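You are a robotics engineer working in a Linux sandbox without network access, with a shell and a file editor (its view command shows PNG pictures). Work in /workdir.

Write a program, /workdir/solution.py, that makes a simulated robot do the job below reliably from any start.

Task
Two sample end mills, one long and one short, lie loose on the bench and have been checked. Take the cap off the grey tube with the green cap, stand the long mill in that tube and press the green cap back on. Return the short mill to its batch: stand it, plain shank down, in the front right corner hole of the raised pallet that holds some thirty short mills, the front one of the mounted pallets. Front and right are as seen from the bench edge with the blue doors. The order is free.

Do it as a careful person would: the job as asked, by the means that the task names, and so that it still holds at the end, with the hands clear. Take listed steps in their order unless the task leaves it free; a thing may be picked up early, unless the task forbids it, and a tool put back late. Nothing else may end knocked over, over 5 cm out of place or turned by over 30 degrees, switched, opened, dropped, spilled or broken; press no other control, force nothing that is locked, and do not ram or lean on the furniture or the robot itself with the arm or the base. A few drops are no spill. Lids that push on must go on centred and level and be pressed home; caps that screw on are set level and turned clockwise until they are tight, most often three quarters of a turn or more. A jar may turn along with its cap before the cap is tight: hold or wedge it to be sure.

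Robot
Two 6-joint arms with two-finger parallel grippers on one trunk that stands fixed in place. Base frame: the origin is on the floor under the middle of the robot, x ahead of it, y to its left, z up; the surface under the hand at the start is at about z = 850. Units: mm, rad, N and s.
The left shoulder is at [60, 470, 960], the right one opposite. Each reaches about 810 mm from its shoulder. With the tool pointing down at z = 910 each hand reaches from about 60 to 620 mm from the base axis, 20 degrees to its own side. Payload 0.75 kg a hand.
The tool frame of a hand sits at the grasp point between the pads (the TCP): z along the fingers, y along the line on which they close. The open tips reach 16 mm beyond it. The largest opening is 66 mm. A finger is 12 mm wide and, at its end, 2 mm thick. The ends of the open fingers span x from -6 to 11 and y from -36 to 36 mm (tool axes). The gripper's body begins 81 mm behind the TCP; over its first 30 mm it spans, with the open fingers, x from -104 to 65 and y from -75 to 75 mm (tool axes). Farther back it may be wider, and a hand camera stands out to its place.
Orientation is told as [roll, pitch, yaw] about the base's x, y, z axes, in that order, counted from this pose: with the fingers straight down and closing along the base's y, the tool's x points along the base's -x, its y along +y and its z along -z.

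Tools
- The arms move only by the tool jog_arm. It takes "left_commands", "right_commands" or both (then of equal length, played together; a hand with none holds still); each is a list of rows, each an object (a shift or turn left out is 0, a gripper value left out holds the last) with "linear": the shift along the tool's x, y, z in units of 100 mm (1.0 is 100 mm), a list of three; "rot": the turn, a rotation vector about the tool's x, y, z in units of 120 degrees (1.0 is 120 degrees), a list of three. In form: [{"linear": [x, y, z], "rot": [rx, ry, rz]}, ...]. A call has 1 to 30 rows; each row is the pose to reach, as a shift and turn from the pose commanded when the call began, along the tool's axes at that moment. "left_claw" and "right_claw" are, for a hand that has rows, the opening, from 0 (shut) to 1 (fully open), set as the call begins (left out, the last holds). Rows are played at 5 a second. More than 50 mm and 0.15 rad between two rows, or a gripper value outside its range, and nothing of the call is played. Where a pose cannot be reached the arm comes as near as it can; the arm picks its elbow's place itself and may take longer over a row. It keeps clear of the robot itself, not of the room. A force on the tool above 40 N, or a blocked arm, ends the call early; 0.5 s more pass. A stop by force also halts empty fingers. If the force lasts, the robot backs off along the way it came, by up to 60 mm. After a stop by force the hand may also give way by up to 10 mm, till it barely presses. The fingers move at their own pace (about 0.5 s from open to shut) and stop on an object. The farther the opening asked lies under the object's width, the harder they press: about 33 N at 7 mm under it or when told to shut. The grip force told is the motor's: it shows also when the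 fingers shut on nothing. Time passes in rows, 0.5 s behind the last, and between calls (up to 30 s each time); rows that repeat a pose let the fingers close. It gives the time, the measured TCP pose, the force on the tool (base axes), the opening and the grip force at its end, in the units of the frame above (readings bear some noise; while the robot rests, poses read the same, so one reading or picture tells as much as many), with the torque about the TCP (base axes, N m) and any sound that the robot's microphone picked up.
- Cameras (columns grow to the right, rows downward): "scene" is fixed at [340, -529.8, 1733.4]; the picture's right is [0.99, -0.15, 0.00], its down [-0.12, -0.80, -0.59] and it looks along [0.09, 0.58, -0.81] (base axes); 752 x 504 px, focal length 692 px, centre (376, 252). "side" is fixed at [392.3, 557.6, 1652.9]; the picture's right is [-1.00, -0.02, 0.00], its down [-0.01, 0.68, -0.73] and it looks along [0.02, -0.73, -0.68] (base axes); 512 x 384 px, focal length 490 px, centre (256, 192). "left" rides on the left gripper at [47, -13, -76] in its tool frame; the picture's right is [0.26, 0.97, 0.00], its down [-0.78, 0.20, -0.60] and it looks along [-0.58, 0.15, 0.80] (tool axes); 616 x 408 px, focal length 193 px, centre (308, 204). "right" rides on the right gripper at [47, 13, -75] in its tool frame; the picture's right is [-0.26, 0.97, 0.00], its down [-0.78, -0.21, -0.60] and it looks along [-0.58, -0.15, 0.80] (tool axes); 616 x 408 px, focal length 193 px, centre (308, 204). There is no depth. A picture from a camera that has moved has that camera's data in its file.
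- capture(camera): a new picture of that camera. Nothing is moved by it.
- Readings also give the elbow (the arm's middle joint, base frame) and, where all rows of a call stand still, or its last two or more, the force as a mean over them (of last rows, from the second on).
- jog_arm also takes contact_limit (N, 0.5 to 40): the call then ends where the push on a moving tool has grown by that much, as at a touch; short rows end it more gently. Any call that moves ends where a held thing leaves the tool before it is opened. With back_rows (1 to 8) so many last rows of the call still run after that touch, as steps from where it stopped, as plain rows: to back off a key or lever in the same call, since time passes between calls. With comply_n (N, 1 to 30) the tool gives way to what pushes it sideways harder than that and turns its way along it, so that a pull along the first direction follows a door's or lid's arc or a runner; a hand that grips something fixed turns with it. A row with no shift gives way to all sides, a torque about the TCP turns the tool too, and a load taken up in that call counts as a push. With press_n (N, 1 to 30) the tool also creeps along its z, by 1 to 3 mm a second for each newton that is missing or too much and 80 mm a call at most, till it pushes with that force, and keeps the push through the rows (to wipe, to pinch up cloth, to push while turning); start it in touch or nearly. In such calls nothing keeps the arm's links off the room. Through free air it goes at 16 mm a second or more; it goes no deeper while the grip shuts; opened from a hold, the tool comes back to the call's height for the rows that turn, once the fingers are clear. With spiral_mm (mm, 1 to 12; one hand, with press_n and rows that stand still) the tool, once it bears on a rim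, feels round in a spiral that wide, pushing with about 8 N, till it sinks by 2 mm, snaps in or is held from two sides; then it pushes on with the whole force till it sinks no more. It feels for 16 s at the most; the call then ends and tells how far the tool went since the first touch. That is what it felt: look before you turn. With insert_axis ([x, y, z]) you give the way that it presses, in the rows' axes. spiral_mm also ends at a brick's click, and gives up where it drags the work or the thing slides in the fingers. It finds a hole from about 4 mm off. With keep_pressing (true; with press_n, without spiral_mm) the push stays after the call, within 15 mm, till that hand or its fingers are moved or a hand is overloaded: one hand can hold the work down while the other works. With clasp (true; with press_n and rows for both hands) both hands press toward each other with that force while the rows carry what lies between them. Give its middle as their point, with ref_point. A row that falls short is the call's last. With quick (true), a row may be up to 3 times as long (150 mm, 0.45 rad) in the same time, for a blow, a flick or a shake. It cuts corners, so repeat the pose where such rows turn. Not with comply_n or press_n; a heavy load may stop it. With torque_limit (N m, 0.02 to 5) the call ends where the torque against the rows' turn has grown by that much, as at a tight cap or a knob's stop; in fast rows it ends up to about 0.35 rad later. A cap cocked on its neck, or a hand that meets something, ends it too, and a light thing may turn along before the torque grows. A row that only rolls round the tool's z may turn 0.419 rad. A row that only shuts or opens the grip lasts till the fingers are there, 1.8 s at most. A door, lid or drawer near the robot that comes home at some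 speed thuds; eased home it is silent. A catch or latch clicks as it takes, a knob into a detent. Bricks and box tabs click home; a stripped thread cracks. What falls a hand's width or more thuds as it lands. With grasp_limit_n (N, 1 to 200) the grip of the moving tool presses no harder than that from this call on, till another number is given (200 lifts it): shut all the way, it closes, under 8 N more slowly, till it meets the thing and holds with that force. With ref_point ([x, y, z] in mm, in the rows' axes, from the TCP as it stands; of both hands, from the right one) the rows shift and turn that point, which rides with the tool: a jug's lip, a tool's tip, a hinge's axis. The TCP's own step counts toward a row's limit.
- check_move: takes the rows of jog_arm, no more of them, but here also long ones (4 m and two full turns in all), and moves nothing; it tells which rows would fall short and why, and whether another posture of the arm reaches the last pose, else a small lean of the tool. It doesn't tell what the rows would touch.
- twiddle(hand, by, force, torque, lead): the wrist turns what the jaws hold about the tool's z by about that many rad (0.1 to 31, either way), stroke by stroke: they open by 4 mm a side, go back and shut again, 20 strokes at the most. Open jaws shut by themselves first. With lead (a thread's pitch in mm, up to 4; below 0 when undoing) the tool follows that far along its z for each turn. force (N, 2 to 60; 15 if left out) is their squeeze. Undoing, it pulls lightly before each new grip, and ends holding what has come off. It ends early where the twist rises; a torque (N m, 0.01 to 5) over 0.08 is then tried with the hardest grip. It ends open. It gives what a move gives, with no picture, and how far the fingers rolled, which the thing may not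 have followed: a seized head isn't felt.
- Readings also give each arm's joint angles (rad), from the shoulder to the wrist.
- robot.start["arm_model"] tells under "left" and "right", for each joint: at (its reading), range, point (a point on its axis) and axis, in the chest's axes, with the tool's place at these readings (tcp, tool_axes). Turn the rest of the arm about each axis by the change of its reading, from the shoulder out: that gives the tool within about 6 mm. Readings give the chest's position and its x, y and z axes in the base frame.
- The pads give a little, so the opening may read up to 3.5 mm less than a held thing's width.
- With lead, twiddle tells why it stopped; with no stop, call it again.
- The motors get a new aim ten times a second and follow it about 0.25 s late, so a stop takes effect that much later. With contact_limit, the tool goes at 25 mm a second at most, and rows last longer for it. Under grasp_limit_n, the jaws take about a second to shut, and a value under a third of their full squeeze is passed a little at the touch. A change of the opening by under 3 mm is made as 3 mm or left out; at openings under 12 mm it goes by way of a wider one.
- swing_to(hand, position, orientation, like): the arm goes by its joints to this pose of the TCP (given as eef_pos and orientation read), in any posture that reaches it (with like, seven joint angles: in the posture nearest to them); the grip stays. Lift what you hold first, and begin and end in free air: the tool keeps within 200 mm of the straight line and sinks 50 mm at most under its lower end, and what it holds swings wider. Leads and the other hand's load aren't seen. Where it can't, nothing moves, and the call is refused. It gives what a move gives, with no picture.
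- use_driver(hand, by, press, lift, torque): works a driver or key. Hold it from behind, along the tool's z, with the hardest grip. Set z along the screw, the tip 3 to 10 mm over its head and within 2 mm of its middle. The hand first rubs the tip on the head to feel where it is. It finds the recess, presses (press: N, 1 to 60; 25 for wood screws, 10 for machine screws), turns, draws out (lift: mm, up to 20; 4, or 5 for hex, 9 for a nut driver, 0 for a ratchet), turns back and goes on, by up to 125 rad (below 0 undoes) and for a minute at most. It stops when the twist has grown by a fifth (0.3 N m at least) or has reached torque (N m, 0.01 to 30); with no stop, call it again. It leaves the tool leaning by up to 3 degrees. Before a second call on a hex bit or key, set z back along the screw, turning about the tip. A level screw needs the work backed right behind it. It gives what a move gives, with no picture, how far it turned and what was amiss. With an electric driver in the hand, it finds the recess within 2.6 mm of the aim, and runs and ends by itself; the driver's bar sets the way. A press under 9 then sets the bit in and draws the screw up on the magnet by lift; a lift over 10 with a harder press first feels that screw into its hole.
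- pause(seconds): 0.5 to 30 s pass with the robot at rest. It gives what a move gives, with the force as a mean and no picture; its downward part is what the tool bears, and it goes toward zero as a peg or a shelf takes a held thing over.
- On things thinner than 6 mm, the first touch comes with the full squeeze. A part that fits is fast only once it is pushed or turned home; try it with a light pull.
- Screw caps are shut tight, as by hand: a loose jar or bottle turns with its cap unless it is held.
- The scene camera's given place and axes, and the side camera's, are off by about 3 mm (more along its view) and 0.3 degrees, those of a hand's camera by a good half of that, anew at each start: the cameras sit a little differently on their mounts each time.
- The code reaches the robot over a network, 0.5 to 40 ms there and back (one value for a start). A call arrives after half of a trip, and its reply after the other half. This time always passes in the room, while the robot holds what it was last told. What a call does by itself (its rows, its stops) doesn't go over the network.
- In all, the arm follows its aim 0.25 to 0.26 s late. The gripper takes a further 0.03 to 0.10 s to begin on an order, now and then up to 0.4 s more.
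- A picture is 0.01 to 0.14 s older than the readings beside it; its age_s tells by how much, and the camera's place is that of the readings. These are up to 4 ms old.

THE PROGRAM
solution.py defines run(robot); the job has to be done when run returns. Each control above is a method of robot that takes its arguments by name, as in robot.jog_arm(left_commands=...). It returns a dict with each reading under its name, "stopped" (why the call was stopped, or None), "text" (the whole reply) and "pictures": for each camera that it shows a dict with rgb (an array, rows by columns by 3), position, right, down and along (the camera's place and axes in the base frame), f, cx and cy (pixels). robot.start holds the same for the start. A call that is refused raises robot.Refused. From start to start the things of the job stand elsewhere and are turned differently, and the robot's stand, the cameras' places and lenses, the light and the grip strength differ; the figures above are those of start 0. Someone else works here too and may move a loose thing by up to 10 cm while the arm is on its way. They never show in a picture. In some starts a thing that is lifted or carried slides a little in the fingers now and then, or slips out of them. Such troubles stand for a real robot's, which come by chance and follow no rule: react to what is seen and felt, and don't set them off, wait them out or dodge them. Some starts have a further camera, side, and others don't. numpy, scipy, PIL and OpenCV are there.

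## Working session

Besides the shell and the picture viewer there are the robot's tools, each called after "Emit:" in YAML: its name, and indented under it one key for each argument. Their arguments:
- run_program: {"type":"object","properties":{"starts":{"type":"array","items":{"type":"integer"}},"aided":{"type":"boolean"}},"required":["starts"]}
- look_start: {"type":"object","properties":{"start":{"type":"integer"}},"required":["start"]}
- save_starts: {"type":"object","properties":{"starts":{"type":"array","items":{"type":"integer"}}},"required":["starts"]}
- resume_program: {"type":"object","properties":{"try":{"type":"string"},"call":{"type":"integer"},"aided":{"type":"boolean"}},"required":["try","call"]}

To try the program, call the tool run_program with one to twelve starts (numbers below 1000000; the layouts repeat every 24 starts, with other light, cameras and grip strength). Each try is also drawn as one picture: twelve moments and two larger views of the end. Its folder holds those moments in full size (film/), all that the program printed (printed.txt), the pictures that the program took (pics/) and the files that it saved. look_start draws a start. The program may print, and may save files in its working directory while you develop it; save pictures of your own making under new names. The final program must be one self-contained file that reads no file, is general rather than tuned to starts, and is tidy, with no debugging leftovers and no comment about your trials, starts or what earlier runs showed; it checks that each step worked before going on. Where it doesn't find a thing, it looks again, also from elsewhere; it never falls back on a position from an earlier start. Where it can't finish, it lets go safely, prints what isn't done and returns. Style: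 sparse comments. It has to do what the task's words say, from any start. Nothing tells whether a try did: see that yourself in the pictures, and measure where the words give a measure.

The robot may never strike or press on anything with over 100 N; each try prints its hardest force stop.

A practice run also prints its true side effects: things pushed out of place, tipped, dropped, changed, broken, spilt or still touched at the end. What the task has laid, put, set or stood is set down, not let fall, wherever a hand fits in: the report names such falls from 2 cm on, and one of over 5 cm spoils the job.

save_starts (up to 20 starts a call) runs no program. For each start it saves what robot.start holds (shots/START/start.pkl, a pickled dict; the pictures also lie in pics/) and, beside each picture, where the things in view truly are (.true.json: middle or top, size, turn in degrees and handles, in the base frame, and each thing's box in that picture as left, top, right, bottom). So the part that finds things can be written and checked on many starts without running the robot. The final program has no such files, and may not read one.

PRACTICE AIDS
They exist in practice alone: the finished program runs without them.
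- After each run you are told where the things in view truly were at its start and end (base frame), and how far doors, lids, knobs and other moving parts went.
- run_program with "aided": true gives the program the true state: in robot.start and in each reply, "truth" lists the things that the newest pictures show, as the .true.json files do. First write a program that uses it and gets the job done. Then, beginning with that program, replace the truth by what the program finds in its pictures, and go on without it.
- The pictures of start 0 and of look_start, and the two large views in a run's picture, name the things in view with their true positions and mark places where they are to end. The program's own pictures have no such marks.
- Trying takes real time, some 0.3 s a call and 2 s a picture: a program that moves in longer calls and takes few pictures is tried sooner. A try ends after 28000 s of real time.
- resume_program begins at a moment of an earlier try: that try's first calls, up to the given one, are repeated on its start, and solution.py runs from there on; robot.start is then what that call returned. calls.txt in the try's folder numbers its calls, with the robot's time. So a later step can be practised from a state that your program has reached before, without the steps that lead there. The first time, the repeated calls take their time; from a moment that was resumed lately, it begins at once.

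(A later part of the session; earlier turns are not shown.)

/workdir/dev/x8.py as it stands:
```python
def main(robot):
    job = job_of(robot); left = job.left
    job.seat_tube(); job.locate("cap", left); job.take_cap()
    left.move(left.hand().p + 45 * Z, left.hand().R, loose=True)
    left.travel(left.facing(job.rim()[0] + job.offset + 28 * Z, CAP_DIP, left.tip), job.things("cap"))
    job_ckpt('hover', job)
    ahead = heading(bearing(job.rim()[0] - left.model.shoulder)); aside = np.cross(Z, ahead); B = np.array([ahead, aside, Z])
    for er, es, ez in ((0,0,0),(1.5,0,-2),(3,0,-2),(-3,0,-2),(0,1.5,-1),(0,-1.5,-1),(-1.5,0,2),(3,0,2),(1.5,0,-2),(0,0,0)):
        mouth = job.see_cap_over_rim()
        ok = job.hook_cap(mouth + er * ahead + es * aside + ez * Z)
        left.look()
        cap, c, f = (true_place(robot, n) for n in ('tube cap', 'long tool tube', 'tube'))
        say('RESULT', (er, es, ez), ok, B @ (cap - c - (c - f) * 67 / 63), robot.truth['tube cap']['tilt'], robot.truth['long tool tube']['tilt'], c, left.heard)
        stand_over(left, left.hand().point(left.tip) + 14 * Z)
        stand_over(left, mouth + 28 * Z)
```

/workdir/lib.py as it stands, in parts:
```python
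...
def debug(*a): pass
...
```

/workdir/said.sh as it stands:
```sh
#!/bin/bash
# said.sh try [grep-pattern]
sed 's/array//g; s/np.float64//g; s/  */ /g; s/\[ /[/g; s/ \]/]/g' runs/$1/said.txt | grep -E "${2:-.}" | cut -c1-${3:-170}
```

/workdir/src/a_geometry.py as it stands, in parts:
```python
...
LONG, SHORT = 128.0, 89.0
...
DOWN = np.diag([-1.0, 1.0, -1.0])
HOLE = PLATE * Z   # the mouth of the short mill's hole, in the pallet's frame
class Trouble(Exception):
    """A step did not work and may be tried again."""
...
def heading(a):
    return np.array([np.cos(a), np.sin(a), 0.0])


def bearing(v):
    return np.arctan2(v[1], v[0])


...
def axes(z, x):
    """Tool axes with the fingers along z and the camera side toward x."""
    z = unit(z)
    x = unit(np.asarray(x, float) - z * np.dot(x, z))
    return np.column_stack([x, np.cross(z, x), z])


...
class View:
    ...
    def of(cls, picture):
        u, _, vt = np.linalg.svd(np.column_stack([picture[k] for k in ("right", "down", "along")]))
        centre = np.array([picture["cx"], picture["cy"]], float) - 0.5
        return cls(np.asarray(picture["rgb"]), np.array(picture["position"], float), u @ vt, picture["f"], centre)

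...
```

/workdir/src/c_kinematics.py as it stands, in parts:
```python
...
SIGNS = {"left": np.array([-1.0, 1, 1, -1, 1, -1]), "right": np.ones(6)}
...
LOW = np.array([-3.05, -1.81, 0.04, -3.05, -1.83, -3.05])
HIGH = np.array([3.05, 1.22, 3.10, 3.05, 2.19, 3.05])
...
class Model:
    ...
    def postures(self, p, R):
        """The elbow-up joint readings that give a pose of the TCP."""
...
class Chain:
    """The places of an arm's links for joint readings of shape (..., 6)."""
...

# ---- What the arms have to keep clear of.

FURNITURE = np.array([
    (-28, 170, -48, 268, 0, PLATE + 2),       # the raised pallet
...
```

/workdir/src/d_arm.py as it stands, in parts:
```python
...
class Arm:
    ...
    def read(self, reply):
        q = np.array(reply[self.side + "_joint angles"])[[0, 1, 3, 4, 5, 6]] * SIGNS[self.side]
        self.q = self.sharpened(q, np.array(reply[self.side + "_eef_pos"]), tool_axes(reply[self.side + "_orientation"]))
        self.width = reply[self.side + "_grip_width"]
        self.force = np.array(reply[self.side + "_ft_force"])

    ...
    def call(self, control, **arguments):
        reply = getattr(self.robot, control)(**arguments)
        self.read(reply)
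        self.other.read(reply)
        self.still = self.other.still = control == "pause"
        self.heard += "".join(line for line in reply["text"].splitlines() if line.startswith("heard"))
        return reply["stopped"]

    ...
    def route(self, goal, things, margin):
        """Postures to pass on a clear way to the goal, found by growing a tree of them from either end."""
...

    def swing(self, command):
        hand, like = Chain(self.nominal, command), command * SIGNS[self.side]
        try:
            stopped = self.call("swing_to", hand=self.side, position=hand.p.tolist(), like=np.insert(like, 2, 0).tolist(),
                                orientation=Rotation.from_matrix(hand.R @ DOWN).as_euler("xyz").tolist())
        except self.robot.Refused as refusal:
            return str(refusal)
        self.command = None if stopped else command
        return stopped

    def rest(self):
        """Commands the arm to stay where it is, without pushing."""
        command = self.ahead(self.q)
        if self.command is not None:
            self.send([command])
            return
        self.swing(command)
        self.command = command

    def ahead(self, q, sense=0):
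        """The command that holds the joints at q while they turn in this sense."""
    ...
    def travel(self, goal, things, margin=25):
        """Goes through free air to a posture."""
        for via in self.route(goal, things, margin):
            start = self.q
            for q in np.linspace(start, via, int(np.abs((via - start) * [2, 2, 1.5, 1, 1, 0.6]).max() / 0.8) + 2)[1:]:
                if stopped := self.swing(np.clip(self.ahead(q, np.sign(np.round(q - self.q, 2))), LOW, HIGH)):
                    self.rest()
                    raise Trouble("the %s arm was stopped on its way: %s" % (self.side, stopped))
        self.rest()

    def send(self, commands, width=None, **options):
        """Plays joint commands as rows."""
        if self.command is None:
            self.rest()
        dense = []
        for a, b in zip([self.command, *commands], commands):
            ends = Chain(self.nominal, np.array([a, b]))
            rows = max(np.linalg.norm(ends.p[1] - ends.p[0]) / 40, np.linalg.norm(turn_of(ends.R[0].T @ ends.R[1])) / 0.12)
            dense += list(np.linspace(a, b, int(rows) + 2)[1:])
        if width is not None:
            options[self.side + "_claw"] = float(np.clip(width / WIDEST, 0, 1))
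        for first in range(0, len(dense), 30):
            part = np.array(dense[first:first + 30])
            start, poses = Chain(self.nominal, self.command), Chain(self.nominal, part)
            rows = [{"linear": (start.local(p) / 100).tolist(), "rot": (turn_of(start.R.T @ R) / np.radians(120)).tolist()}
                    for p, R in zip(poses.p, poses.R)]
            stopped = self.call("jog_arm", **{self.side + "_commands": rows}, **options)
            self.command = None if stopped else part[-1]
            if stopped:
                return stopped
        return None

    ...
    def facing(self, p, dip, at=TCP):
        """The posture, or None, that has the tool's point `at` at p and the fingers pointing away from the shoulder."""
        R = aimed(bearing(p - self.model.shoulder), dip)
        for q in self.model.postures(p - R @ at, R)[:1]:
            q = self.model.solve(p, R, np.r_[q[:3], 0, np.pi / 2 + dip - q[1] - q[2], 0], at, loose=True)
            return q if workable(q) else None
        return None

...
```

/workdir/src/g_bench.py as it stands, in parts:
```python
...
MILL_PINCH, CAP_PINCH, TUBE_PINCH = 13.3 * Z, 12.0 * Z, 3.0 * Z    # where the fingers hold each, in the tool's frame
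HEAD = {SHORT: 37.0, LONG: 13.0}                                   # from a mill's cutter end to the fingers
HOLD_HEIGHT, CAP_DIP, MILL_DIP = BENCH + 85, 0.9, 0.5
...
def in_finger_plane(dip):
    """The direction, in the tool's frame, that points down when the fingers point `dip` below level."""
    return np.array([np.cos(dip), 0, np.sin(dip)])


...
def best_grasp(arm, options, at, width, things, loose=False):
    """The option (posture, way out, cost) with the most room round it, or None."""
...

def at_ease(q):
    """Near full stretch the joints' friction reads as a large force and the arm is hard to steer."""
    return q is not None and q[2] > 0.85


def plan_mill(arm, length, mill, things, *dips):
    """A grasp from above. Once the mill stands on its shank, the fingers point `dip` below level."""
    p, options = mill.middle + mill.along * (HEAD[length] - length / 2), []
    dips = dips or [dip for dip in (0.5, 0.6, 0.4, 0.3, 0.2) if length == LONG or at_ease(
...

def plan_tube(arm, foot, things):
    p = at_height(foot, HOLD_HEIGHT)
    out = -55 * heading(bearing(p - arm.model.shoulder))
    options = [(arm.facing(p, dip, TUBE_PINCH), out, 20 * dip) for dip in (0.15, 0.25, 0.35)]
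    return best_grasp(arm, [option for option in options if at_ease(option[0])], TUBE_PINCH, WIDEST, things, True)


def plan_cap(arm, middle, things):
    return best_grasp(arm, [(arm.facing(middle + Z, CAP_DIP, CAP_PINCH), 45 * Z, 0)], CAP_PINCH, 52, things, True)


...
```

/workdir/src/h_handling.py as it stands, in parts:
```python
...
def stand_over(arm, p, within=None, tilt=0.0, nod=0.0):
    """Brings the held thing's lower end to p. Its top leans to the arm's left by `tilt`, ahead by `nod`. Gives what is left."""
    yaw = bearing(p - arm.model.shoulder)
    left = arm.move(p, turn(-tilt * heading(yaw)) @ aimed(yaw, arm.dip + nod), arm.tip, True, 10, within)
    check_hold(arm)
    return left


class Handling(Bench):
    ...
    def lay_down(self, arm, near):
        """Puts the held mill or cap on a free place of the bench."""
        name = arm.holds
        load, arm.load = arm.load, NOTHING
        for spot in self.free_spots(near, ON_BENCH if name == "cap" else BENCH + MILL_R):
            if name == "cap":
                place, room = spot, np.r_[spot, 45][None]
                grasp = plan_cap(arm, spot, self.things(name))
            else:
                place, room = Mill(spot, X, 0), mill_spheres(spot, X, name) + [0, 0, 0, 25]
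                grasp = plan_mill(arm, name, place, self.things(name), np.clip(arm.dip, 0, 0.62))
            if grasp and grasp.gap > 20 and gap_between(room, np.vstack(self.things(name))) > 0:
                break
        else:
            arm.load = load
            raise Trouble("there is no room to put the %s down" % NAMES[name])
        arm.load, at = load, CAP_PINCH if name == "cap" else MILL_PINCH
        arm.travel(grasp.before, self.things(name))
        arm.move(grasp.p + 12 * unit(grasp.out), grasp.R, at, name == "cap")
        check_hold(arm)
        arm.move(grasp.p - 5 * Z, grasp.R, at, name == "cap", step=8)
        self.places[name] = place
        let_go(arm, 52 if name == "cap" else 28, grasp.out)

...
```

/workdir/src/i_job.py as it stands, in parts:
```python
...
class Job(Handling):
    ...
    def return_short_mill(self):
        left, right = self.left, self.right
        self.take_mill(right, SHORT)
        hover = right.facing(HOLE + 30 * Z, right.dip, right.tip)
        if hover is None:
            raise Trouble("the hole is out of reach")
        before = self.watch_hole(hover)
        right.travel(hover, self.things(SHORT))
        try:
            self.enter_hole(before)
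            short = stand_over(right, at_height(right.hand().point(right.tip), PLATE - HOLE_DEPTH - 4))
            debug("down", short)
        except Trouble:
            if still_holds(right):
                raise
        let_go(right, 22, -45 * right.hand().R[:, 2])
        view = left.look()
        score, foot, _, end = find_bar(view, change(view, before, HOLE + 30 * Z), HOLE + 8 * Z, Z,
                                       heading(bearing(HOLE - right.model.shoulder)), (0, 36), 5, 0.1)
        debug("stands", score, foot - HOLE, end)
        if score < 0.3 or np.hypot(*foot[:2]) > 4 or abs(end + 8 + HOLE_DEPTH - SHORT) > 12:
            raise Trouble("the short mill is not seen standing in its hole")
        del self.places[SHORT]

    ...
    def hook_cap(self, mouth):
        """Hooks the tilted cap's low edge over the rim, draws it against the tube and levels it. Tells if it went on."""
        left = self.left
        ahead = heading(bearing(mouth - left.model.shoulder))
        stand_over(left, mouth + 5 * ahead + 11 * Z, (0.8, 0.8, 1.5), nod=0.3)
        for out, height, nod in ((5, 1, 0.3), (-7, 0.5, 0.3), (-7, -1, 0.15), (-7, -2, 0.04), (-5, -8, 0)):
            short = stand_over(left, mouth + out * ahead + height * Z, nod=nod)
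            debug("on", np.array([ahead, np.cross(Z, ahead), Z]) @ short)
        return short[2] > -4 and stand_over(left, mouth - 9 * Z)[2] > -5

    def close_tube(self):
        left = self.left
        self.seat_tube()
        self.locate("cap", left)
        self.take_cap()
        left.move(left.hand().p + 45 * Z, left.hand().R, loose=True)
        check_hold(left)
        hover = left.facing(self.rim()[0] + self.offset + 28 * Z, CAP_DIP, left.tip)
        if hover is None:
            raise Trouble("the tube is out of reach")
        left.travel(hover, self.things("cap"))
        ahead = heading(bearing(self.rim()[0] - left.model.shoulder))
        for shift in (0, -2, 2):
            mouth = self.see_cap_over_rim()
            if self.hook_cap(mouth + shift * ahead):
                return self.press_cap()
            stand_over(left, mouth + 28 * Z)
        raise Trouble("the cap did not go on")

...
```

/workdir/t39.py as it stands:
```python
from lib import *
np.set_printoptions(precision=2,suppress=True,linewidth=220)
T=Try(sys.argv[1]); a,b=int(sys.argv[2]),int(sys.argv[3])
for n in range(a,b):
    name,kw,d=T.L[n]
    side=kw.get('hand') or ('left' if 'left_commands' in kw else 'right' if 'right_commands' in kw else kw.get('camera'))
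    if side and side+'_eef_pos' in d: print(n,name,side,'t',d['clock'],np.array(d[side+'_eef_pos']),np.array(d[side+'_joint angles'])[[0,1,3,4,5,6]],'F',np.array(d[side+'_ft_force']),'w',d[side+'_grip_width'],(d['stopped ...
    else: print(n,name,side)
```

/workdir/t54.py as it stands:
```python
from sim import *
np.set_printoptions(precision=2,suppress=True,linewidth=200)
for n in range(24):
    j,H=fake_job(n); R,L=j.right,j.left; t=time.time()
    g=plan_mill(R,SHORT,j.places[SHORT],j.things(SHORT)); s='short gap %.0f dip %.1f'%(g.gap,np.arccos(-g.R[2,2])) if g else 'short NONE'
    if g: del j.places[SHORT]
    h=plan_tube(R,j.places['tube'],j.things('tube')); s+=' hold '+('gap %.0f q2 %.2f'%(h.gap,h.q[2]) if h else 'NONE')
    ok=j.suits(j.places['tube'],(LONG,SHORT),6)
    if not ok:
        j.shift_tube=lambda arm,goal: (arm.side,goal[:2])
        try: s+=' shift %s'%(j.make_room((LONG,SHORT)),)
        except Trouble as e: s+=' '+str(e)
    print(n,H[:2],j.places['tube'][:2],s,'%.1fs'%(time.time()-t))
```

```bash
cd /workdir && python t39.py 023_start7 168 177 | cut -c1-210; python t39.py 023_start7 236 243| cut -c1-210; python t39.py 023_start7 289 297| cut -c1-210; python t39.py 023_start9 208 216| cut -c1-210; python t39.py 023_start14 417 423| cut -c1-210; ./said.sh 023_start7 . 130 | sed -n 5,40p
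```

```text
168 jog_arm right t 184.1 [ 349.5  -45.2 1090.7] [ 0.92  0.31  1.09  0.15  1.39 -2.15] F [10.1 13.   9. ] w 66.0  [] 
169 pause None
170 capture right
171 swing_to right t 186.9 [ 436.2  -14.9 1069.7] [ 0.86  0.3   1.35  0.07  0.68 -1.57] F [14.8 18.2  4.4] w 66.0  [ 434.34  -19.51 1095.63] 
172 swing_to right t 188.4 [ 482.4  -21.  1078.6] [ 0.82  0.28  1.61  0.08 -0.03 -1.05] F [15.8 16.1  0.7] w 66.0  [ 480.03  -26.03 1106.17] 
173 jog_arm right t 189.2 [ 482.2  -20.8 1079.1] [ 0.82  0.28  1.61  0.03 -0.04 -0.99] F [ 1.4  1.2 -0.1] w 66.0  [] 
174 swing_to right t 191.0 [ 466.1  -62.4 1020.3] [0.78 0.26 1.6  0.09 0.41 0.3 ] F [ 2.5  1.5 -7.8] w 66.0  [ 466.34  -63.82 1050.09] 
175 swing_to right t 192.6 [ 422.  -113.4  983.3] [0.73 0.24 1.59 0.15 0.86 1.57] F [ 0.   0.3 -8.9] w 66.0  [ 423.52 -113.34 1009.02] 
176 jog_arm right t 193.3 [ 422.4 -113.8  983.5] [0.73 0.24 1.59 0.15 0.86 1.57] F [4.9 3.4 1.1] w 66.0  [] 
236 pause None
237 capture right
238 swing_to right t 271.0 [ 400.6   76.5 1085.9] [ 1.11  0.43  1.23 -0.68  0.54 -1.28] F [ 9.9 23.6  3.9] w 66.0  [ 396.28   72.25 1116.96] 
239 swing_to right t 272.5 [ 370.7  105.1 1060.2] [ 1.06  0.42  1.51 -0.32 -0.15 -0.9 ] F [ 3.2 10.8  3.4] w 66.0  [ 370.64  102.75 1073.89] 
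240 jog_arm right t 273.2 [ 370.8  105.  1060.2] [ 1.06  0.42  1.51 -0.31 -0.15 -0.91] F [ 0.1 -0.6 -1.1] w 66.0  [] 
241 jog_arm right t 274.6 [ 370.8  104.5 1065.2] [ 1.06  0.42  1.5  -0.33 -0.14 -0.89] F [ 2.5  3.5 -0.7] w 66.0  [] 
242 swing_to right t 275.7 [ 427.1   72.2 1069. ] [ 0.98  0.42  1.4  -0.15  0.11 -1.31] F [ -5.9 -11.1  -7.4] w 66.0  [ 427.98   70.31 1093.6 ] 
289 swing_to left t 332.9 [ 542.3  121.9 1141. ] [0.45 0.31 1.2  0.77 0.85 0.93] F [-17.3   9.6  -6.4] w 66.0  [ 543.02  118.75 1151.44] 
290 swing_to left t 334.1 [ 600.4   19.7 1074.3] [0.58 0.65 1.03 1.15 0.48 1.41] F [-17.8  11.3  -0.3] w 66.0  [ 601.58   18.07 1086.71] 
291 jog_arm left t 334.8 [ 600.9   19.6 1074.6] [0.58 0.65 1.03 1.15 0.48 1.41] F [ 7.7 -5.1  0.3] w 66.0  [] 
292 pause None
293 capture left
294 swing_to right t 337.4 [514.8 -60.1 960.7] [ 0.86  0.83  0.66 -0.39  1.41 -1.65] F [-23.5 -25.5  -9.8] w 8.7 stopped (right hand): the force on the tool passed its limit [ 584.49 -167.18 1095.34] 
295 swing_to right t 338.2 [513.8 -58.4 959.5] [ 0.86  0.84  0.66 -0.39  1.41 -1.65] F [13.7 18.2  5.8] w 8.7  [515.4  -59.39 981.71] 
296 jog_arm left t 339.5 [ 601.3   19.5 1081.5] [0.58 0.65 1.01 1.1  0.49 1.46] F [ 3.4 -3.1 -1. ] w 66.0  [] 
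208 pause None
209 capture right
210 swing_to right t 231.0 [ 364.7  -13.6 1029.8] [0.95 0.17 1.7  0.21 0.41 1.5 ] F [7.2 7.8 3.1] w 65.6  [ 363.41  -13.87 1042.42] 
211 swing_to right t 232.6 [ 347.3    5.8 1032.8] [ 1.03  0.17  1.97  0.06 -0.32  1.  ] F [3.8 8.2 2.2] w 65.6  [ 344.71    5.18 1044.9 ] 
212 jog_arm right t 233.3 [ 346.5    6.  1032.7] [ 1.03  0.17  1.97  0.04 -0.32  1.01] F [-2.4 -0.4 -2.5] w 65.6  [] 
213 jog_arm right t 234.8 [ 346.9    6.2 1065.7] [ 1.03  0.12  1.92  0.06 -0.2   0.99] F [ 3.1  2.4 -0.7] w 65.6  [] 
214 swing_to right t 236.3 [ 430.1 -118.3 1095.6] [ 0.75 -0.03  1.79  0.04  0.4   0.66] F [ 0.   2.2 -8.6] w 65.6  [ 427.96 -121.07 1121.47] 
215 swing_to right t 237.7 [ 434.  -272.2 1135.4] [ 0.48 -0.19  1.68  0.02  0.99  0.33] F [ 1.4  1.7 -7.9] w 65.6  [ 430.91 -275.76 1155.31] 
417 jog_arm left t 479.0 [441.7 173.3 865.6] [0.66 0.29 2.03 0.04 0.17 0.02] F [ 1.   0.  -2.3] w 51.9  [] 
418 jog_arm left t 480.5 [442.  173.8 865.7] [0.66 0.29 2.03 0.03 0.17 0.03] F [-0.5  1.   0.2] w 31.0  [] 
419 jog_arm left t 482.3 [440.7 173.7 909. ] [0.66 0.2  1.99 0.04 0.31 0.02] F [-1.7  0.8 -4.3] w 31.0  [] 
420 jog_arm left t 483.0 [440.6 173.6 909.2] [0.66 0.2  1.99 0.04 0.31 0.02] F [ 1.2 -0.8  0.7] w 31.0  [] 
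421 jog_arm left t 485.0 [439.8 173.  968.6] [0.66 0.1  1.9  0.04 0.5  0.01] F [ 6.  -6.3 -0.1] w 31.0  [] 
422 swing_to left t 485.9 [440.2 173.9 911.1] [0.66 0.19 1.99 0.04 0.3  0.02] F [ 3.2 -1.4  6.7] w 31.0  [439.77 173.35 910.73] 
[138] sees left {128.0: ([-292. , 257.6, 855. , 1. , 0. , 0. , 1.6])}
[138] done finding the things
[146] sees right {89.0: ([-270.5, -13.6, 855. , 1. , 0. , 0. , 3.8])}
[154] refind -0.00 -0.63 6.30 -59.35
[154] PRINT the short mill is not where it was
[161] sees right {89.0: ([-215.4, 70.3, 855. , 1. , -0.2, 0. , 0.4]), 'cap': ([-297.1, 91.3, 980.]), 'tube': ([-297.1, 91.3, 850.]
[166] sees right {89.0: ([-216.4, 70.3, 855. , 1. , -0.2, 0. , 1.3]), 'cap': ([-297.5, 90.2, 980.]), 'tube': ([-297.5, 90.2, 850.]
[170] sees right {'cap': ([-297. , 89.7, 980.]), 'tube': ([-297. , 89.7, 850.])}
[173] PRINT the right arm was stopped on its way: it found no way there; nothing moved
[178] sees right {89.0: ([-215.5, 70.2, 855. , 1. , -0.2, 0. , 2.1])}
[182] sees right {89.0: ([-215.5, 70.3, 855. , 1. , -0.2, 0. , 3.5]), 'cap': ([-296.9, 89.5, 980.]), 'tube': ([-296.9, 89.5, 850.]
[190] cap_is_at 0.43 1.00
[193] cap_is_at 0.36 1.00
[211] sees right {89.0: ([-215.5, 70.4, 855. , 1. , -0.2, 0. , 4.6])}
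[220] refind 0.62 0.20 0.29 -3.46
[221] mill [0. 0.2 0.] [-0.8 0.5 -1.4]
[224] PRINT the right arm was stopped: stopped in row 8 (right hand): the held thing left the tool; the commanded pose is now the 
[232] sees right {89.0: ([-205.7, 88.1, 855. , 1. , -0.2, 0. , 1.1]), 'cap': ([-269.1, 181. , 980.]), 'tube': ([-269.1, 181. , 850
[237] sees right {'cap': ([-268.9, 179.8, 980.]), 'tube': ([-268.9, 179.8, 850.])}
[240] PRINT the right arm was stopped on its way: it found no way there; nothing moved
[247] sees right {89.0: ([-205.9, 88.8, 855. , 1. , -0.2, 0. , 1.4]), 'cap': ([-268.8, 179.1, 980.]), 'tube': ([-268.8, 179.1, 850
[251] sees right {89.0: ([-205.8, 88.4, 855. , 1. , -0.2, 0. , 1.9]), 'cap': ([-269. , 179.4, 980.]), 'tube': ([-269. , 179.4, 850
[258] cap_is_at 0.41 1.00
[261] cap_is_at 0.36 1.00
[276] sees right {89.0: ([-205.6, 88.3, 855. , 1. , -0.2, 0. , 2.7])}
[284] refind 0.74 0.20 0.29 -2.83
[285] mill [0. 0.2 0.] [0.6 0.3 -1.7]
[295] PRINT the right arm was stopped on its way: stopped (right hand): the force on the tool passed its limit at 40 N (the readin
[315] sees right {89.0: ([-239. , -28.3, 855. , 1. , -0. , 0. , 1.1]), 'cap': ([-235.4, 217.2, 980.]), 'tube': ([-235.4, 217.2, 85
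[321] refind 0.80 0.00 0.00 -2.81
[322] mill [0. 0. 0.] [0.3 0.9 -1.]
[336] held 89.00 [0.2 -0. 0.7] 0.58 0.81 0.50
[340] in [-3.6 4.3 2.3] [-0.2 -0.8 -13.3]
[342] down [-1.4 -0.4 -2.7]
[346] stands 0.78 [1.1 0.6 8.] 44.28
[346] done returning the short mill
```

```bash
cd /workdir && python - <<'E'
p='/workdir/src/g_bench.py'; s=open(p).read()
a=s.index('def at_ease'); b=s.index('def plan_tube')
s=s[:a]+'''def plan_mill(arm, length, mill, things, dips=(0.5, 0.6, 0.4, 0.3, 0.2)):
    """A grasp from above. Once the mill stands on its shank, the fingers point `dip` below level."""
    p, options = mill.middle + mill.along * (HEAD[length] - length / 2), []
    for dip in dips:
        R = axes(mill.along * np.sin(dip) - Z * np.cos(dip), mill.along)
        tip = MILL_PINCH + (length - HEAD[length]) * in_finger_plane(dip)
        cost = 25 * abs(dip - MILL_DIP) + 30 * (length == SHORT and not at_ease(arm.facing(HOLE + 30 * Z, dip, tip)))
        for q in arm.model.postures(p - R @ MILL_PINCH, R):
            if abs(q[3]) < 1.7 and q[4] > 0.3:
                options += [(q, 50 * Z, cost), (q, -60 * R[:, 2], cost + 4)]
    return best_grasp(arm, options, MILL_PINCH, 28, things)


'''+s[b:]
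s=s.replace('''    return best_grasp(arm, [(arm.facing(middle + Z, CAP_DIP, CAP_PINCH), 45 * Z, 0)], CAP_PINCH, 52, things, True)''','''    grasp = best_grasp(arm, [(arm.facing(middle + Z, CAP_DIP, CAP_PINCH), 45 * Z, 0)], CAP_PINCH, 52, things, True)
    return grasp if grasp and grasp.before[2] > 0.7 else None''')
open(p,'w').write(s)
p='/workdir/src/h_handling.py'; s=open(p).read()
s=s.replace("np.clip(arm.dip, 0, 0.62))","[np.clip(arm.dip, 0, 0.62)])")
open(p,'w').write(s)
p='/workdir/src/c_kinematics.py'; s=open(p).read()
s=s.replace('''

# ---- What the arms have to keep clear of.''','''

def at_ease(q):
    """Near full stretch the joints' friction reads as a large force, and the arm is hard to steer."""
    return q is not None and q[2] > 0.85


# ---- What the arms have to keep clear of.''')
open(p,'w').write(s)
p='/workdir/src/d_arm.py'; s=open(p).read()
a=s.index('    def swing'); b=s.index('    def rest')
s=s[:a]+'''    def swing(self, command):
        """Commands a posture. Where the robot finds no swing there, rows are played instead."""
        hand, like = Chain(self.nominal, command), command * SIGNS[self.side]
        try:
            stopped = self.call("swing_to", hand=self.side, position=hand.p.tolist(), like=np.insert(like, 2, 0).tolist(),
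                                orientation=Rotation.from_matrix(hand.R @ DOWN).as_euler("xyz").tolist())
        except self.robot.Refused as refusal:
            debug("refused", refusal, self.q * 100, command * 100)
            return str(refusal) if self.command is None else self.send([command])
        self.command = None if stopped else command
        return stopped

'''+s[b:]
a=s.index('        for via in self.route(goal, things, margin):'); b=s.index('    def send')
s=s[:a]+'''        for via in self.route(goal, things, margin):
            start = self.q
            for q in np.linspace(start, via, int(np.abs((via - start) * [2, 2, 1.5, 1, 1, 0.6]).max() / 0.8) + 2)[1:]:
                command = np.clip(self.ahead(q, np.sign(np.round(q - self.q, 2))), LOW, HIGH)
                stopped = self.swing(command) if at_ease(q) and at_ease(self.q) else self.send([command])
                if stopped or np.linalg.norm(self.hand().p - self.hand(q).p) > 25:
                    self.rest()
                    raise Trouble("the %s arm was stopped on its way: %s" % (self.side, stopped or "it fell short"))
        self.rest()

'''+s[b:]
open(p,'w').write(s)
p='/workdir/src/i_job.py'; s=open(p).read()
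s=s.replace('''        if hover is None:
            raise Trouble("the hole is out of reach")''','''        if hover is None or hover[2] < 0.75:
            raise Trouble("the hole is out of reach with this grasp")''')
a=s.index('        ahead = heading(bearing(mouth - left.model.shoulder))\n        stand_over(left, mouth + 5'); b=s.index('    def close_tube')
s=s[:a]+'''        sense = 1 if at_ease(left.facing(mouth + 12 * Z, CAP_DIP + 0.33, left.tip)) else -1
        low_side = sense * heading(bearing(mouth - left.model.shoulder))
        stand_over(left, mouth + 5 * low_side + 11 * Z, (0.8, 0.8, 1.5), nod=sense * 0.3)
        for out, height, nod in ((5, 1, 0.3), (-7, 0.5, 0.3), (-7, -1, 0.15), (-7, -2, 0.04), (-5, -8, 0)):
            short = stand_over(left, mouth + out * low_side + height * Z, nod=sense * nod)
            debug("on", np.array([low_side, np.cross(Z, low_side), Z]) @ short, left.q[3:5])
        return short[2] > -4 and stand_over(left, mouth - 9 * Z)[2] > -5

'''+s[b:]
open(p,'w').write(s)
E
python t54.py | grep -E "shift|NONE|^7 |^11 |^23 "; python build.py dev/x8.py 023_start14 insert_long
```

```text
7 [ 681. -107.] [-297.   90.] short gap 6 dip 0.2 hold gap 30 q2 2.08 0.1s
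11 [ 631. -107.] [-111.  108.] short gap 33 dip 0.5 hold gap 30 q2 1.62 0.1s
13 [ 681. -107.] [-110.  235.] short gap 36 dip 0.4 hold NONE shift ('left', array([-210.,  210.])) 0.6s
15 [ 581. -107.] [-125.   29.] short gap 33 dip 0.5 hold gap 30 q2 2.08 shift ('right', array([-150.,   30.])) 0.2s
20 [ 581. -107.] [-317.  178.] short gap 33 dip 0.5 hold gap 30 q2 1.99 shift ('right', array([-300.,  150.])) 0.2s
23 [ 631. -107.] [-190.   40.] short gap 33 dip 0.5 hold gap 30 q2 2.09 0.1s
resume at call 279
```

Emit:
resume_program:
  try: "023_start14"
  call: 279
  aided: true

```text
start 14: the program ran to its end; ended at 525 s after 169 calls; force stops 0; side effects: tube is still touched; tube/cap is still touched; picture: runs/024_start14/film.png
truly, at the start (base frame, mm): long tool tube middle [521.0, 55.0, 917.0], turned 105.0 degrees; long sample mill middle [391.0, 150.0, 855.0], turned -90.0 degrees; tube top [521.0, 55.0, 854.0], turned 105.0 degrees; short sample mill middle [410.0, -120.0, 855.0], turned -90.0 degrees; front pallet front right hole top [681.0, -107.0, 977.0], turned -90.0 degrees; tube cap middle [521.0, 55.0, 980.0], turned 105.0 degrees; short end mill middle [681.0, -47.0, 1021.0], turned 157.0 degrees; short end mill middle [681.0, -7.0, 1021.0], turned 136.0 degrees; short end mill middle [681.0, -27.0, 1021.0], turned -108.0 degrees
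truly, at the end (base frame, mm): long tool tube middle [518.0, 56.0, 917.0], turned 105.0 degrees; long sample mill middle [519.0, 56.0, 918.0], turned 46.0 degrees; tube top [519.0, 56.0, 854.0], turned 105.0 degrees; short sample mill middle [681.0, -107.0, 1021.0], turned 132.0 degrees; front pallet front right hole top [681.0, -107.0, 977.0], turned -90.0 degrees; tube cap middle [518.0, 56.0, 1021.0], turned 112.0 degrees; short end mill middle [681.0, -7.0, 1021.0], turned 136.0 degrees; short end mill middle [681.0, -27.0, 1021.0], turned -108.0 degrees; short end mill middle [681.0, -47.0, 1021.0], turned 157.0 degrees; short end mill middle [701.0, -7.0, 1021.0], turned 82.0 degrees; short end mill middle [701.0, -27.0, 1021.0], turned 79.0 degrees; short end mill middle [701.0, -46.0, 1021.0], turned -174.0 degrees; short end mill middle [721.0, -7.0, 1021.0], turned 147.0 degrees; short end mill middle [721.0, -27.0, 1021.0], turned 44.0 degrees; short end mill middle [721.0, -47.0, 1021.0], turned -128.0 degrees; short end mill middle [741.0, -7.0, 1021.0], turned 86.0 degrees
truly, parts that move: measure key slides from 0 (shut) to 4 (open) mm: -0 at the start, -0 to -0 on the way, -0 at the end; pulse key slides from 0 (shut) to 4 (open) mm: -0 at the start, -0 to -0 on the way, -0 at the end; gauge probe slides from 0 (shut) to 80 (open) mm: 0 at the start, 0 to 0 on the way, 0 at the end
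```

```bash
cd /workdir && ./said.sh 024_start14 "on |RES|own|PRINT|refus" 200 | sed 's/^\[[0-9]*\] //' | tr '\n' ' ' | sed 's/own/\nown/g'
```

```text
own [0. 1.6 1.6] 0.71 on [0.3 -0. 1.2] [-0. 0.3] on [-0.5 0.3 0.6] [-0. 0.3] on [-0.7 0.6 -0.2] [-0. 0.5] on [-1.3 0.5 0.3] [-0. 0.7] on [-0.6 0.3 -1.] [-0. 0.8] RESULT (0, 0, 0) True [-0.7 -0.7 -2.] 0 0 [-162. 162. 917.]  
own [0.1 0. -0.1] 0.68 on [0.2 0.1 -0.1] [-0. 0.3] on [-1.1 0.1 -0.1] [-0. 0.3] on [-0.8 0.1 0.2] [-0. 0.5] on [-1.4 0.1 0.7] [-0. 0.7] on [-0.3 0.1 -0.2] [-0. 0.8] RESULT (1.5, 0, -2) True [0. 0. -3.] 0 0 [-161. 161. 917.]  
own [0.2 -0.1 -0.1] 0.66 on [0.5 -0. -0.7] [-0. 0.3] on [-1.3 0.6 -0.4] [-0. 0.3] on [-1.1 0.3 0.4] [-0. 0.5] on [-1.3 0.5 0.3] [-0. 0.7] on [-0.6 0.3 -1.4] [-0. 0.8] RESULT (3, 0, -2) True [0. 0. -2.] 0 0 [-160. 160. 917.]  
own [-0.5 0.2 0.1] 0.69 on [-0.4 0.3 -1.2] [-0. 0.3] on [-0.7 0.2 0.1] [-0. 0.3] on [-0.7 0.1 0.6] [-0. 0.5] on [-0.4 0. 0.8] [-0. 0.7] on [-1.3 0.1 -0.1] [-0. 0.8] RESULT (-3, 0, -2) True [-0.6 0.8 -2.] 0 1 [-163. 162. 917.]  
own [0.4 -0.2 -0.1] 0.70 on [-0.1 0.1 -1.3] [-0. 0.3] on [-0.7 -0.6 -2.] [-0. 0.3] on [-1.2 -0.6 -0.1] [-0. 0.5] on [-2.5 -1. -0.6] [-0. 0.7] on [-0.8 -1. -2.] [-0. 0.8] RESULT (0, 1.5, -1) True [-0.6 0.8 0.] 0 1 [-163. 163. 917.]  
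own [-0.2 0.1 -0.5] 0.69 on [0.5 -1. -3.3] [-0. 0.3] on [-1.6 0.7 -2.4] [-0. 0.3] on [-1.6 1.1 -2.] [-0. 0.5] on [-1.5 0.1 -3.9] [-0. 0.7] on [0.3 0.2 -8.5] [-0. 0.8] RESULT (0, -1.5, -1) False [-0.8 -2.1 7.] 0 0 [-160. 160. 917.]  
own [-0.2 0.1 0.1] 0.70 on [-0.1 0.2 -0.4] [0. 0.3] on [-1.5 0.3 0.5] [0. 0.3] on [-1.9 0.1 -0.6] [0. 0.6] on [-1.2 0.2 -1.3] [-0. 0.7] on [-1.1 -0.1 -5.7] [-0. 0.8] RESULT (-1.5, 0, 2) False [1.4 -1.5 7.] 0 1 [-160. 161. 917.]  
own [-0.2 0.1 -0.] 0.71 on [-1.2 0.7 0.6] [-0. 0.3] on [-2.2 0.3 0.6] [-0. 0.3] on [-1.8 0. 0.2] [-0. 0.6] on [-2.1 0.1 -0.2] [-0. 0.8] on [-2.2 0. -1.] [-0. 0.8] RESULT (3, 0, 2) True [-0.7 -0.7 -2.] 1 0 [-160. 160. 917.]  
own [0.4 -0.2 -0.2] 0.72 on [1.1 0.7 -3.1] [-0. 0.3] on [-1.8 0.1 -0.9] [-0. 0.3] on [-1.7 0.2 -0.7] [-0. 0.5] on [-1.7 0.5 -0.1] [-0. 0.7] on [-1.1 0.5 -0.1] [-0. 0.8] RESULT (1.5, 0, -2) True [0. 0. -2.] 0 1 [-161. 161. 917.]  
own [-0.3 0.2 0.] 0.69 on [-0.4 -0.5 -1.4] [-0. 0.3] on [-2.7 0.4 -0.7] [-0. 0.3] on [-2.4 0.2 -0.1] [-0. 0.5] on [-1.7 0.1 -1.1] [-0. 0.7] on [-1.9 0.1 -3.1] [-0. 0.8] RESULT (0, 0, 0) True [0. 0. 0.] 0 1 [-163. 163. 917.]  
```

```bash
cd /workdir && ls && wc -l src/*.py && cat build.py && cat dev/full.py
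```

```text
base.py
build.py
cal.pkl
cal2.pkl
cal3.pkl
crop.py
dev
e1.py
e2.py
e3.py
lib.py
mont.py
pal.py
pics
runs
said.sh
shots
show.py
sim.py
solution.py
src
start0
summ.py
t1.py
t10.py
t11.py
t12.py
t13.py
t14.py
t15.py
t16.py
t17.py
t18.py
t19.py
t2.py
t20.py
t21.py
t22.py
t23.py
t24.py
t25.py
t26.py
t27.py
t28.py
t29.py
t3.py
t30.py
t31.py
t32.py
t33.py
t34.py
t35.py
t36.py
t37.py
t38.py
t39.py
t4.py
t40.py
t41.py
t42.py
t43.py
t44.py
t45.py
t46.py
t47.py
t48.py
t49.py
t5.py
t50.py
t51.py
t52.py
t53.py
t54.py
t55.py
t6.py
t7.py
t8.py
t9.py
v
vt.py
  144 src/a_geometry.py
  126 src/b_pallet.py
  142 src/c_kinematics.py
  256 src/d_arm.py
  105 src/e_calibrate.py
  221 src/f_sight.py
  179 src/g_bench.py
  232 src/h_handling.py
  257 src/i_job.py
 1662 total
"""build.py [exp.py [try ckpt]]: writes solution.py; without arguments the final program (debug lines stripped)."""
import sys,glob,pickle,base64,re
s=''.join(open(f).read() for f in sorted(glob.glob('src/*.py')))
if len(sys.argv)>1:
    s+=open('dev/logger.py').read()
    ck=None
    if len(sys.argv)>2:
        L,N=pickle.load(open(f'runs/{sys.argv[2]}/log.pkl','rb'))
        n,_,ck=[x for x in N if x[1]=='ckpt' and x[2]['name'].startswith(sys.argv[3])][-1]
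        ck['reply']=[d for _,_,d in L[:n+1] if 'left_eef_pos' in d][-1]
        ck['reply']={k:v for k,v in ck['reply'].items() if k.startswith(('left','right'))}
        first=[x[2]['n'] for x in N if x[1]=='first']; n+=first[0] if first else 0
        print('resume at call',n); ck['n']=n
    s+='CK = '+(f'pickle.loads(base64.b64decode({base64.b64encode(pickle.dumps(ck))!r}))\nnote("first", n=CK["n"])' if ck else 'None')+'\n'
    s+=open(sys.argv[1]).read()+'\n\nreal_run = run\ndef run(robot):\n    dev_run(robot, main)\n'
else:
    s=re.sub(r'(?m)^ *debug\(.*\n','',s)
open('solution.py','w').write(s)
compile(s,'solution.py','exec')
_persist = Handling.persist
def persist(self, count, step, *a):
    r = _persist(self, count, step, *a)
    if step.__name__ in ('open_tube', 'insert_long_mill', 'close_tube'): job_ckpt(step.__name__, self)
    return r
Handling.persist = persist
_cal = calibrated_arms
def calibrated_arms(robot):
    left, right = _cal(robot); checkpoint('cal', left, right); say('calibrated'); return left, right
def main(robot):
    if CK is None: return real_run(robot)
    job = job_of(robot)
    steps = [("finding", job.survey, 2), ("returning", job.return_short_mill, 6), ("open_tube", job.open_tube, 5), ("insert_long", job.insert_long_mill, 6), ("close_tube", job.close_tube, 6), ("putting", job.tidy_up, 1), ("withdrawing", job.withdraw, 3)]
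    first = next((i + 1 for i, s in enumerate(steps) if CK['name'].startswith(s[0])), 0)
    for name, step, count in steps[first:]:
        job.persist(count, step); job_ckpt(name, job)
```

```bash
cd /workdir && cat src/i_job.py
```

```text
# ---- The job.

ENTRY_TILT = 0.18


class Job(Handling):
    def __init__(self, left, right):
        super().__init__(left, right)
        self.offset = np.zeros(3)   # how far the left camera sees the rim from where the right arm has it

    def survey(self):
        for name in ("tube", SHORT, LONG):
            if name not in self.places:
                self.search(name)

    def watch_hole(self, hover):
        """Brings the left camera to where it sees the hole from beside the right hand. Gives its view."""
        left = self.left
        across = bearing(HOLE - self.right.model.shoulder) - np.pi / 2
        found = left.viewpoints(HOLE + 40 * Z, (0.4, 0.7), (180, 230), 400, yaws=(across - 0.05, across + 0.35))
        gaps = left.clearance(found, self.things(), WIDEST)
        with supposing(self.right, hover):
            found = found[np.minimum(gaps, left.clearance(found, (), WIDEST)) > 28]
        if not len(found):
            raise Trouble("the left camera has no view of the hole")
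        left.travel(min(found, key=lambda q: np.linalg.norm((q - left.q) * SWEEP)), self.things())
        return left.look()

    def enter_hole(self, before):
        """Sets the tilted mill's low edge into the hole, draws it against the wall and stands it up."""
        right = self.right
        ahead = heading(bearing(HOLE - right.model.shoulder))
        aside = np.cross(Z, ahead)
        for a, b in ((0, 0), (-2, 0), (2, 0), (0, -3), (-3, 2), (3, 2)):
            aim = HOLE + a * ahead + b * aside
            see_held_mill(right, before)
            stand_over(right, aim - 3 * aside + 8 * Z, (1, 1, 1.5), ENTRY_TILT)
            stand_over(right, aim - 3 * aside - 2 * Z, tilt=ENTRY_TILT)
            stand_over(right, aim + 11 * aside - 1.5 * ahead - 5 * Z, tilt=ENTRY_TILT)
            short = stand_over(right, aim + 5 * aside - 1.5 * ahead - 11 * Z, tilt=0.7 * ENTRY_TILT)
            tip = right.hand().point(right.tip)
            debug("in", short, tip - HOLE)
            if short[2] > -6 and np.hypot(*tip[:2]) < 6 and stand_over(right, at_height(tip, PLATE - 17))[2] > -6:
                return
            stand_over(right, at_height(tip, PLATE + 12))
            stand_over(right, HOLE + 30 * Z)
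        raise Trouble("the short mill did not go into its hole")

    def return_short_mill(self):
        left, right = self.left, self.right
        self.take_mill(right, SHORT)
        hover = right.facing(HOLE + 30 * Z, right.dip, right.tip)
        if hover is None or hover[2] < 0.75:
            raise Trouble("the hole is out of reach with this grasp")
        before = self.watch_hole(hover)
        right.travel(hover, self.things(SHORT))
        try:
            self.enter_hole(before)
            short = stand_over(right, at_height(right.hand().point(right.tip), PLATE - HOLE_DEPTH - 4))
            debug("down", short)
        except Trouble:
            if still_holds(right):
                raise
        let_go(right, 22, -45 * right.hand().R[:, 2])
        view = left.look()
        score, foot, _, end = find_bar(view, change(view, before, HOLE + 30 * Z), HOLE + 8 * Z, Z,
                                       heading(bearing(HOLE - right.model.shoulder)), (0, 36), 5, 0.1)
        debug("stands", score, foot - HOLE, end)
        if score < 0.3 or np.hypot(*foot[:2]) > 4 or abs(end + 8 + HOLE_DEPTH - SHORT) > 12:
            raise Trouble("the short mill is not seen standing in its hole")
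        del self.places[SHORT]

    def hold_tube(self):
        if not self.holder:
            self.locate("tube")
        if not self.suits(self.places["tube"], (LONG,), 6):
            self.make_room((LONG,))
        if self.holder is self.left:
            self.release_tube()
        if not self.holder:
            self.take_tube(self.right)

    def see_rim(self, view):
        """Whether the left camera's view shows the open tube."""
        rim = self.rim()[0]
        middle, seen = fit_rim(view, rim + self.offset * [1, 1, 0])
        debug("rim", rim, middle - rim, seen)
        if seen > 0.55:
            self.offset = middle - rim
        return seen > 0.55

    def pull_cap(self):
        """Pulls harder step by step, while the right hand holds the tube down, till the cap comes off."""
        left, right = self.left, self.right
        self.take_cap()
        below, above = right.q, left.q
        for force in range(6, 36, 3):
            right.push(below, TUBE_PINCH, -Z * min(force + 4, 28))
            left.push(above, CAP_PINCH, Z * force)
            apart = left.hand().p[2] - left.hand(above).p[2] - right.hand().p[2] + right.hand(below).p[2]
            debug("pull", force, apart, left.width)
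            if apart > 9:
                break
        left.rest()
        right.rest()
        if apart <= 9:
            let_go(left, 52, 45 * Z)
            raise Trouble("the cap did not come off")
        left.move(at_height(left.hand(above).point(CAP_PINCH), ON_TUBE + 38), left.hand(above).R, CAP_PINCH, True)
        check_hold(left)
        if not self.see_rim(left.look()):
            raise Trouble("the open tube is not seen")
        self.lay_down(left, self.places["tube"] + [20, 110, 0])

    def open_tube(self):
        if self.holder:
            self.locate("cap", self.holder.other)
        if not self.holder or self.places["cap"][2] > BENCH + 30:
            self.hold_tube()
            self.places["cap"] = self.spot_of("tube")
            self.pull_cap()

    def insert_long_mill(self):
        left, right = self.left, self.right
        self.take_mill(left, LONG)
        before = right.look()
        rim, axis = self.rim()
        mouth = rim + self.offset
        hover = left.facing(mouth + 30 * Z, left.dip, left.tip)
        if hover is None:
            raise Trouble("the tube is out of reach")
        left.travel(hover, self.things(LONG))
        try:
            self.enter_tube(before)
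        except Trouble:
            if still_holds(left):
                raise
        let_go(left, 18, 40 * Z)
        if not mill_shows_through(right.look(), before, *self.rim()):
            raise Trouble("the long mill is not seen in the tube")
        del self.places[LONG]

    def enter_tube(self, before):
        left = self.left
        for _ in range(4):
            aside = unit(left.hand().R[:, 1] * [1, 1, 0])
            mouth = self.rim()[0] + aside * (self.offset @ aside)
            see_held_mill(left, before)
            stand_over(left, mouth + 10 * Z, (1.5, 1.5, 2))
            see_held_mill(left, before, with_end=False)
            stand_over(left, mouth + 6 * Z)
            short = stand_over(left, mouth - 12 * Z)
            debug("into tube", short)
            if short[2] > -7:
                short = stand_over(left, mouth - (np.linalg.norm(left.tip - MILL_PINCH) - 3) * Z)
                debug("down", short)
                if short[2] > -15:
                    return
            stand_over(left, mouth + 30 * Z)
        raise Trouble("the long mill did not go into the tube")

    def see_cap_over_rim(self):
        """Measures the held cap and the rim under it in one picture. Gives the middle of the rim."""
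        left = self.left
        view, hand = left.look(), left.hand()
        check_hold(left)
        middle, seen = fit_cap(view, hand.point(left.tip) + CAP_H / 2 * Z, (3, 3, 3, 0.05))
        debug("own", middle - CAP_H / 2 * Z - hand.point(left.tip), seen)
        if seen < 0.4:
            raise Trouble("the cap sits askew in the fingers")
        if not self.see_rim(view):
            raise Trouble("the open tube is not seen")
        left.tip = hand.local(middle - CAP_H / 2 * Z)
        return self.rim()[0] + self.offset

    def hook_cap(self, mouth):
        """Hooks the tilted cap's low edge over the rim, draws it against the tube and levels it. Tells if it went on."""
        left = self.left
        sense = 1 if at_ease(left.facing(mouth + 12 * Z, CAP_DIP + 0.33, left.tip)) else -1
        low_side = sense * heading(bearing(mouth - left.model.shoulder))
        stand_over(left, mouth + 5 * low_side + 11 * Z, (0.8, 0.8, 1.5), nod=sense * 0.3)
        for out, height, nod in ((5, 1, 0.3), (-7, 0.5, 0.3), (-7, -1, 0.15), (-7, -2, 0.04), (-5, -8, 0)):
            short = stand_over(left, mouth + out * low_side + height * Z, nod=sense * nod)
            debug("on", np.array([low_side, np.cross(Z, low_side), Z]) @ short, left.q[3:5])
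        return short[2] > -4 and stand_over(left, mouth - 9 * Z)[2] > -5

    def close_tube(self):
        left = self.left
        self.seat_tube()
        self.locate("cap", left)
        self.take_cap()
        left.move(left.hand().p + 45 * Z, left.hand().R, loose=True)
        check_hold(left)
        hover = left.facing(self.rim()[0] + self.offset + 28 * Z, CAP_DIP, left.tip)
        if hover is None:
            raise Trouble("the tube is out of reach")
        left.travel(hover, self.things("cap"))
        ahead = heading(bearing(self.rim()[0] - left.model.shoulder))
        for shift in (0, -2, 2):
            mouth = self.see_cap_over_rim()
            if self.hook_cap(mouth + shift * ahead):
                return self.press_cap()
            stand_over(left, mouth + 28 * Z)
        raise Trouble("the cap did not go on")

    def press_cap(self):
        left, axis = self.left, self.rim()[1]
        anchor, left.heard = left.q, ""
        for force in range(6, 35, 4):
            if left.push(anchor, left.tip, -axis * force) or "snap" in left.heard:
                break
        left.rest()
        debug("pressed", force, left.heard)
        if "snap" not in left.heard:
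            raise Trouble("the cap did not snap home")
        let_go(left, 52, 45 * Z)
        middle, seen = fit_cap(left.look(), self.rim()[0] + self.offset - (CAP_OVERLAP - CAP_H / 2) * axis, (2, 2, 2, 0.02))
        debug("closed", middle - self.rim()[0] - self.offset, seen)
        if seen < 0.45:
            raise Trouble("the cap is not seen on the tube")
        self.places["cap"] = self.spot_of("tube")

    def pack_long_mill(self):
        self.persist(5, self.open_tube)
        try:
            self.persist(6, self.insert_long_mill)
        finally:
            self.persist(6, self.close_tube)

    def tidy_up(self):
        if self.way_back and np.linalg.norm(self.way_back[1] - self.places["tube"]) > 20:
            self.persist(3, self.shift_tube, *self.way_back)

    def withdraw(self):
        if self.holder:
            self.release_tube()
        for arm in (self.left, self.right):
            arm.park(self.things())


def run(robot):
    try:
        job = Job(*calibrated_arms(robot))
    except Trouble as trouble:
        print("Not done: neither mill was put away, since %s." % trouble)
        return
    steps = (("finding the things", job.survey, 2), ("returning the short mill", job.return_short_mill, 6),
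             ("packing the long mill", job.pack_long_mill, 1), ("putting the tube back", job.tidy_up, 1),
             ("withdrawing the hands", job.withdraw, 3))
    for name, step, count in steps:
        try:
            job.persist(count, step)
        except Trouble as trouble:
            print("Not done: %s, since %s." % (name, trouble))
        debug("done", name, job)
```

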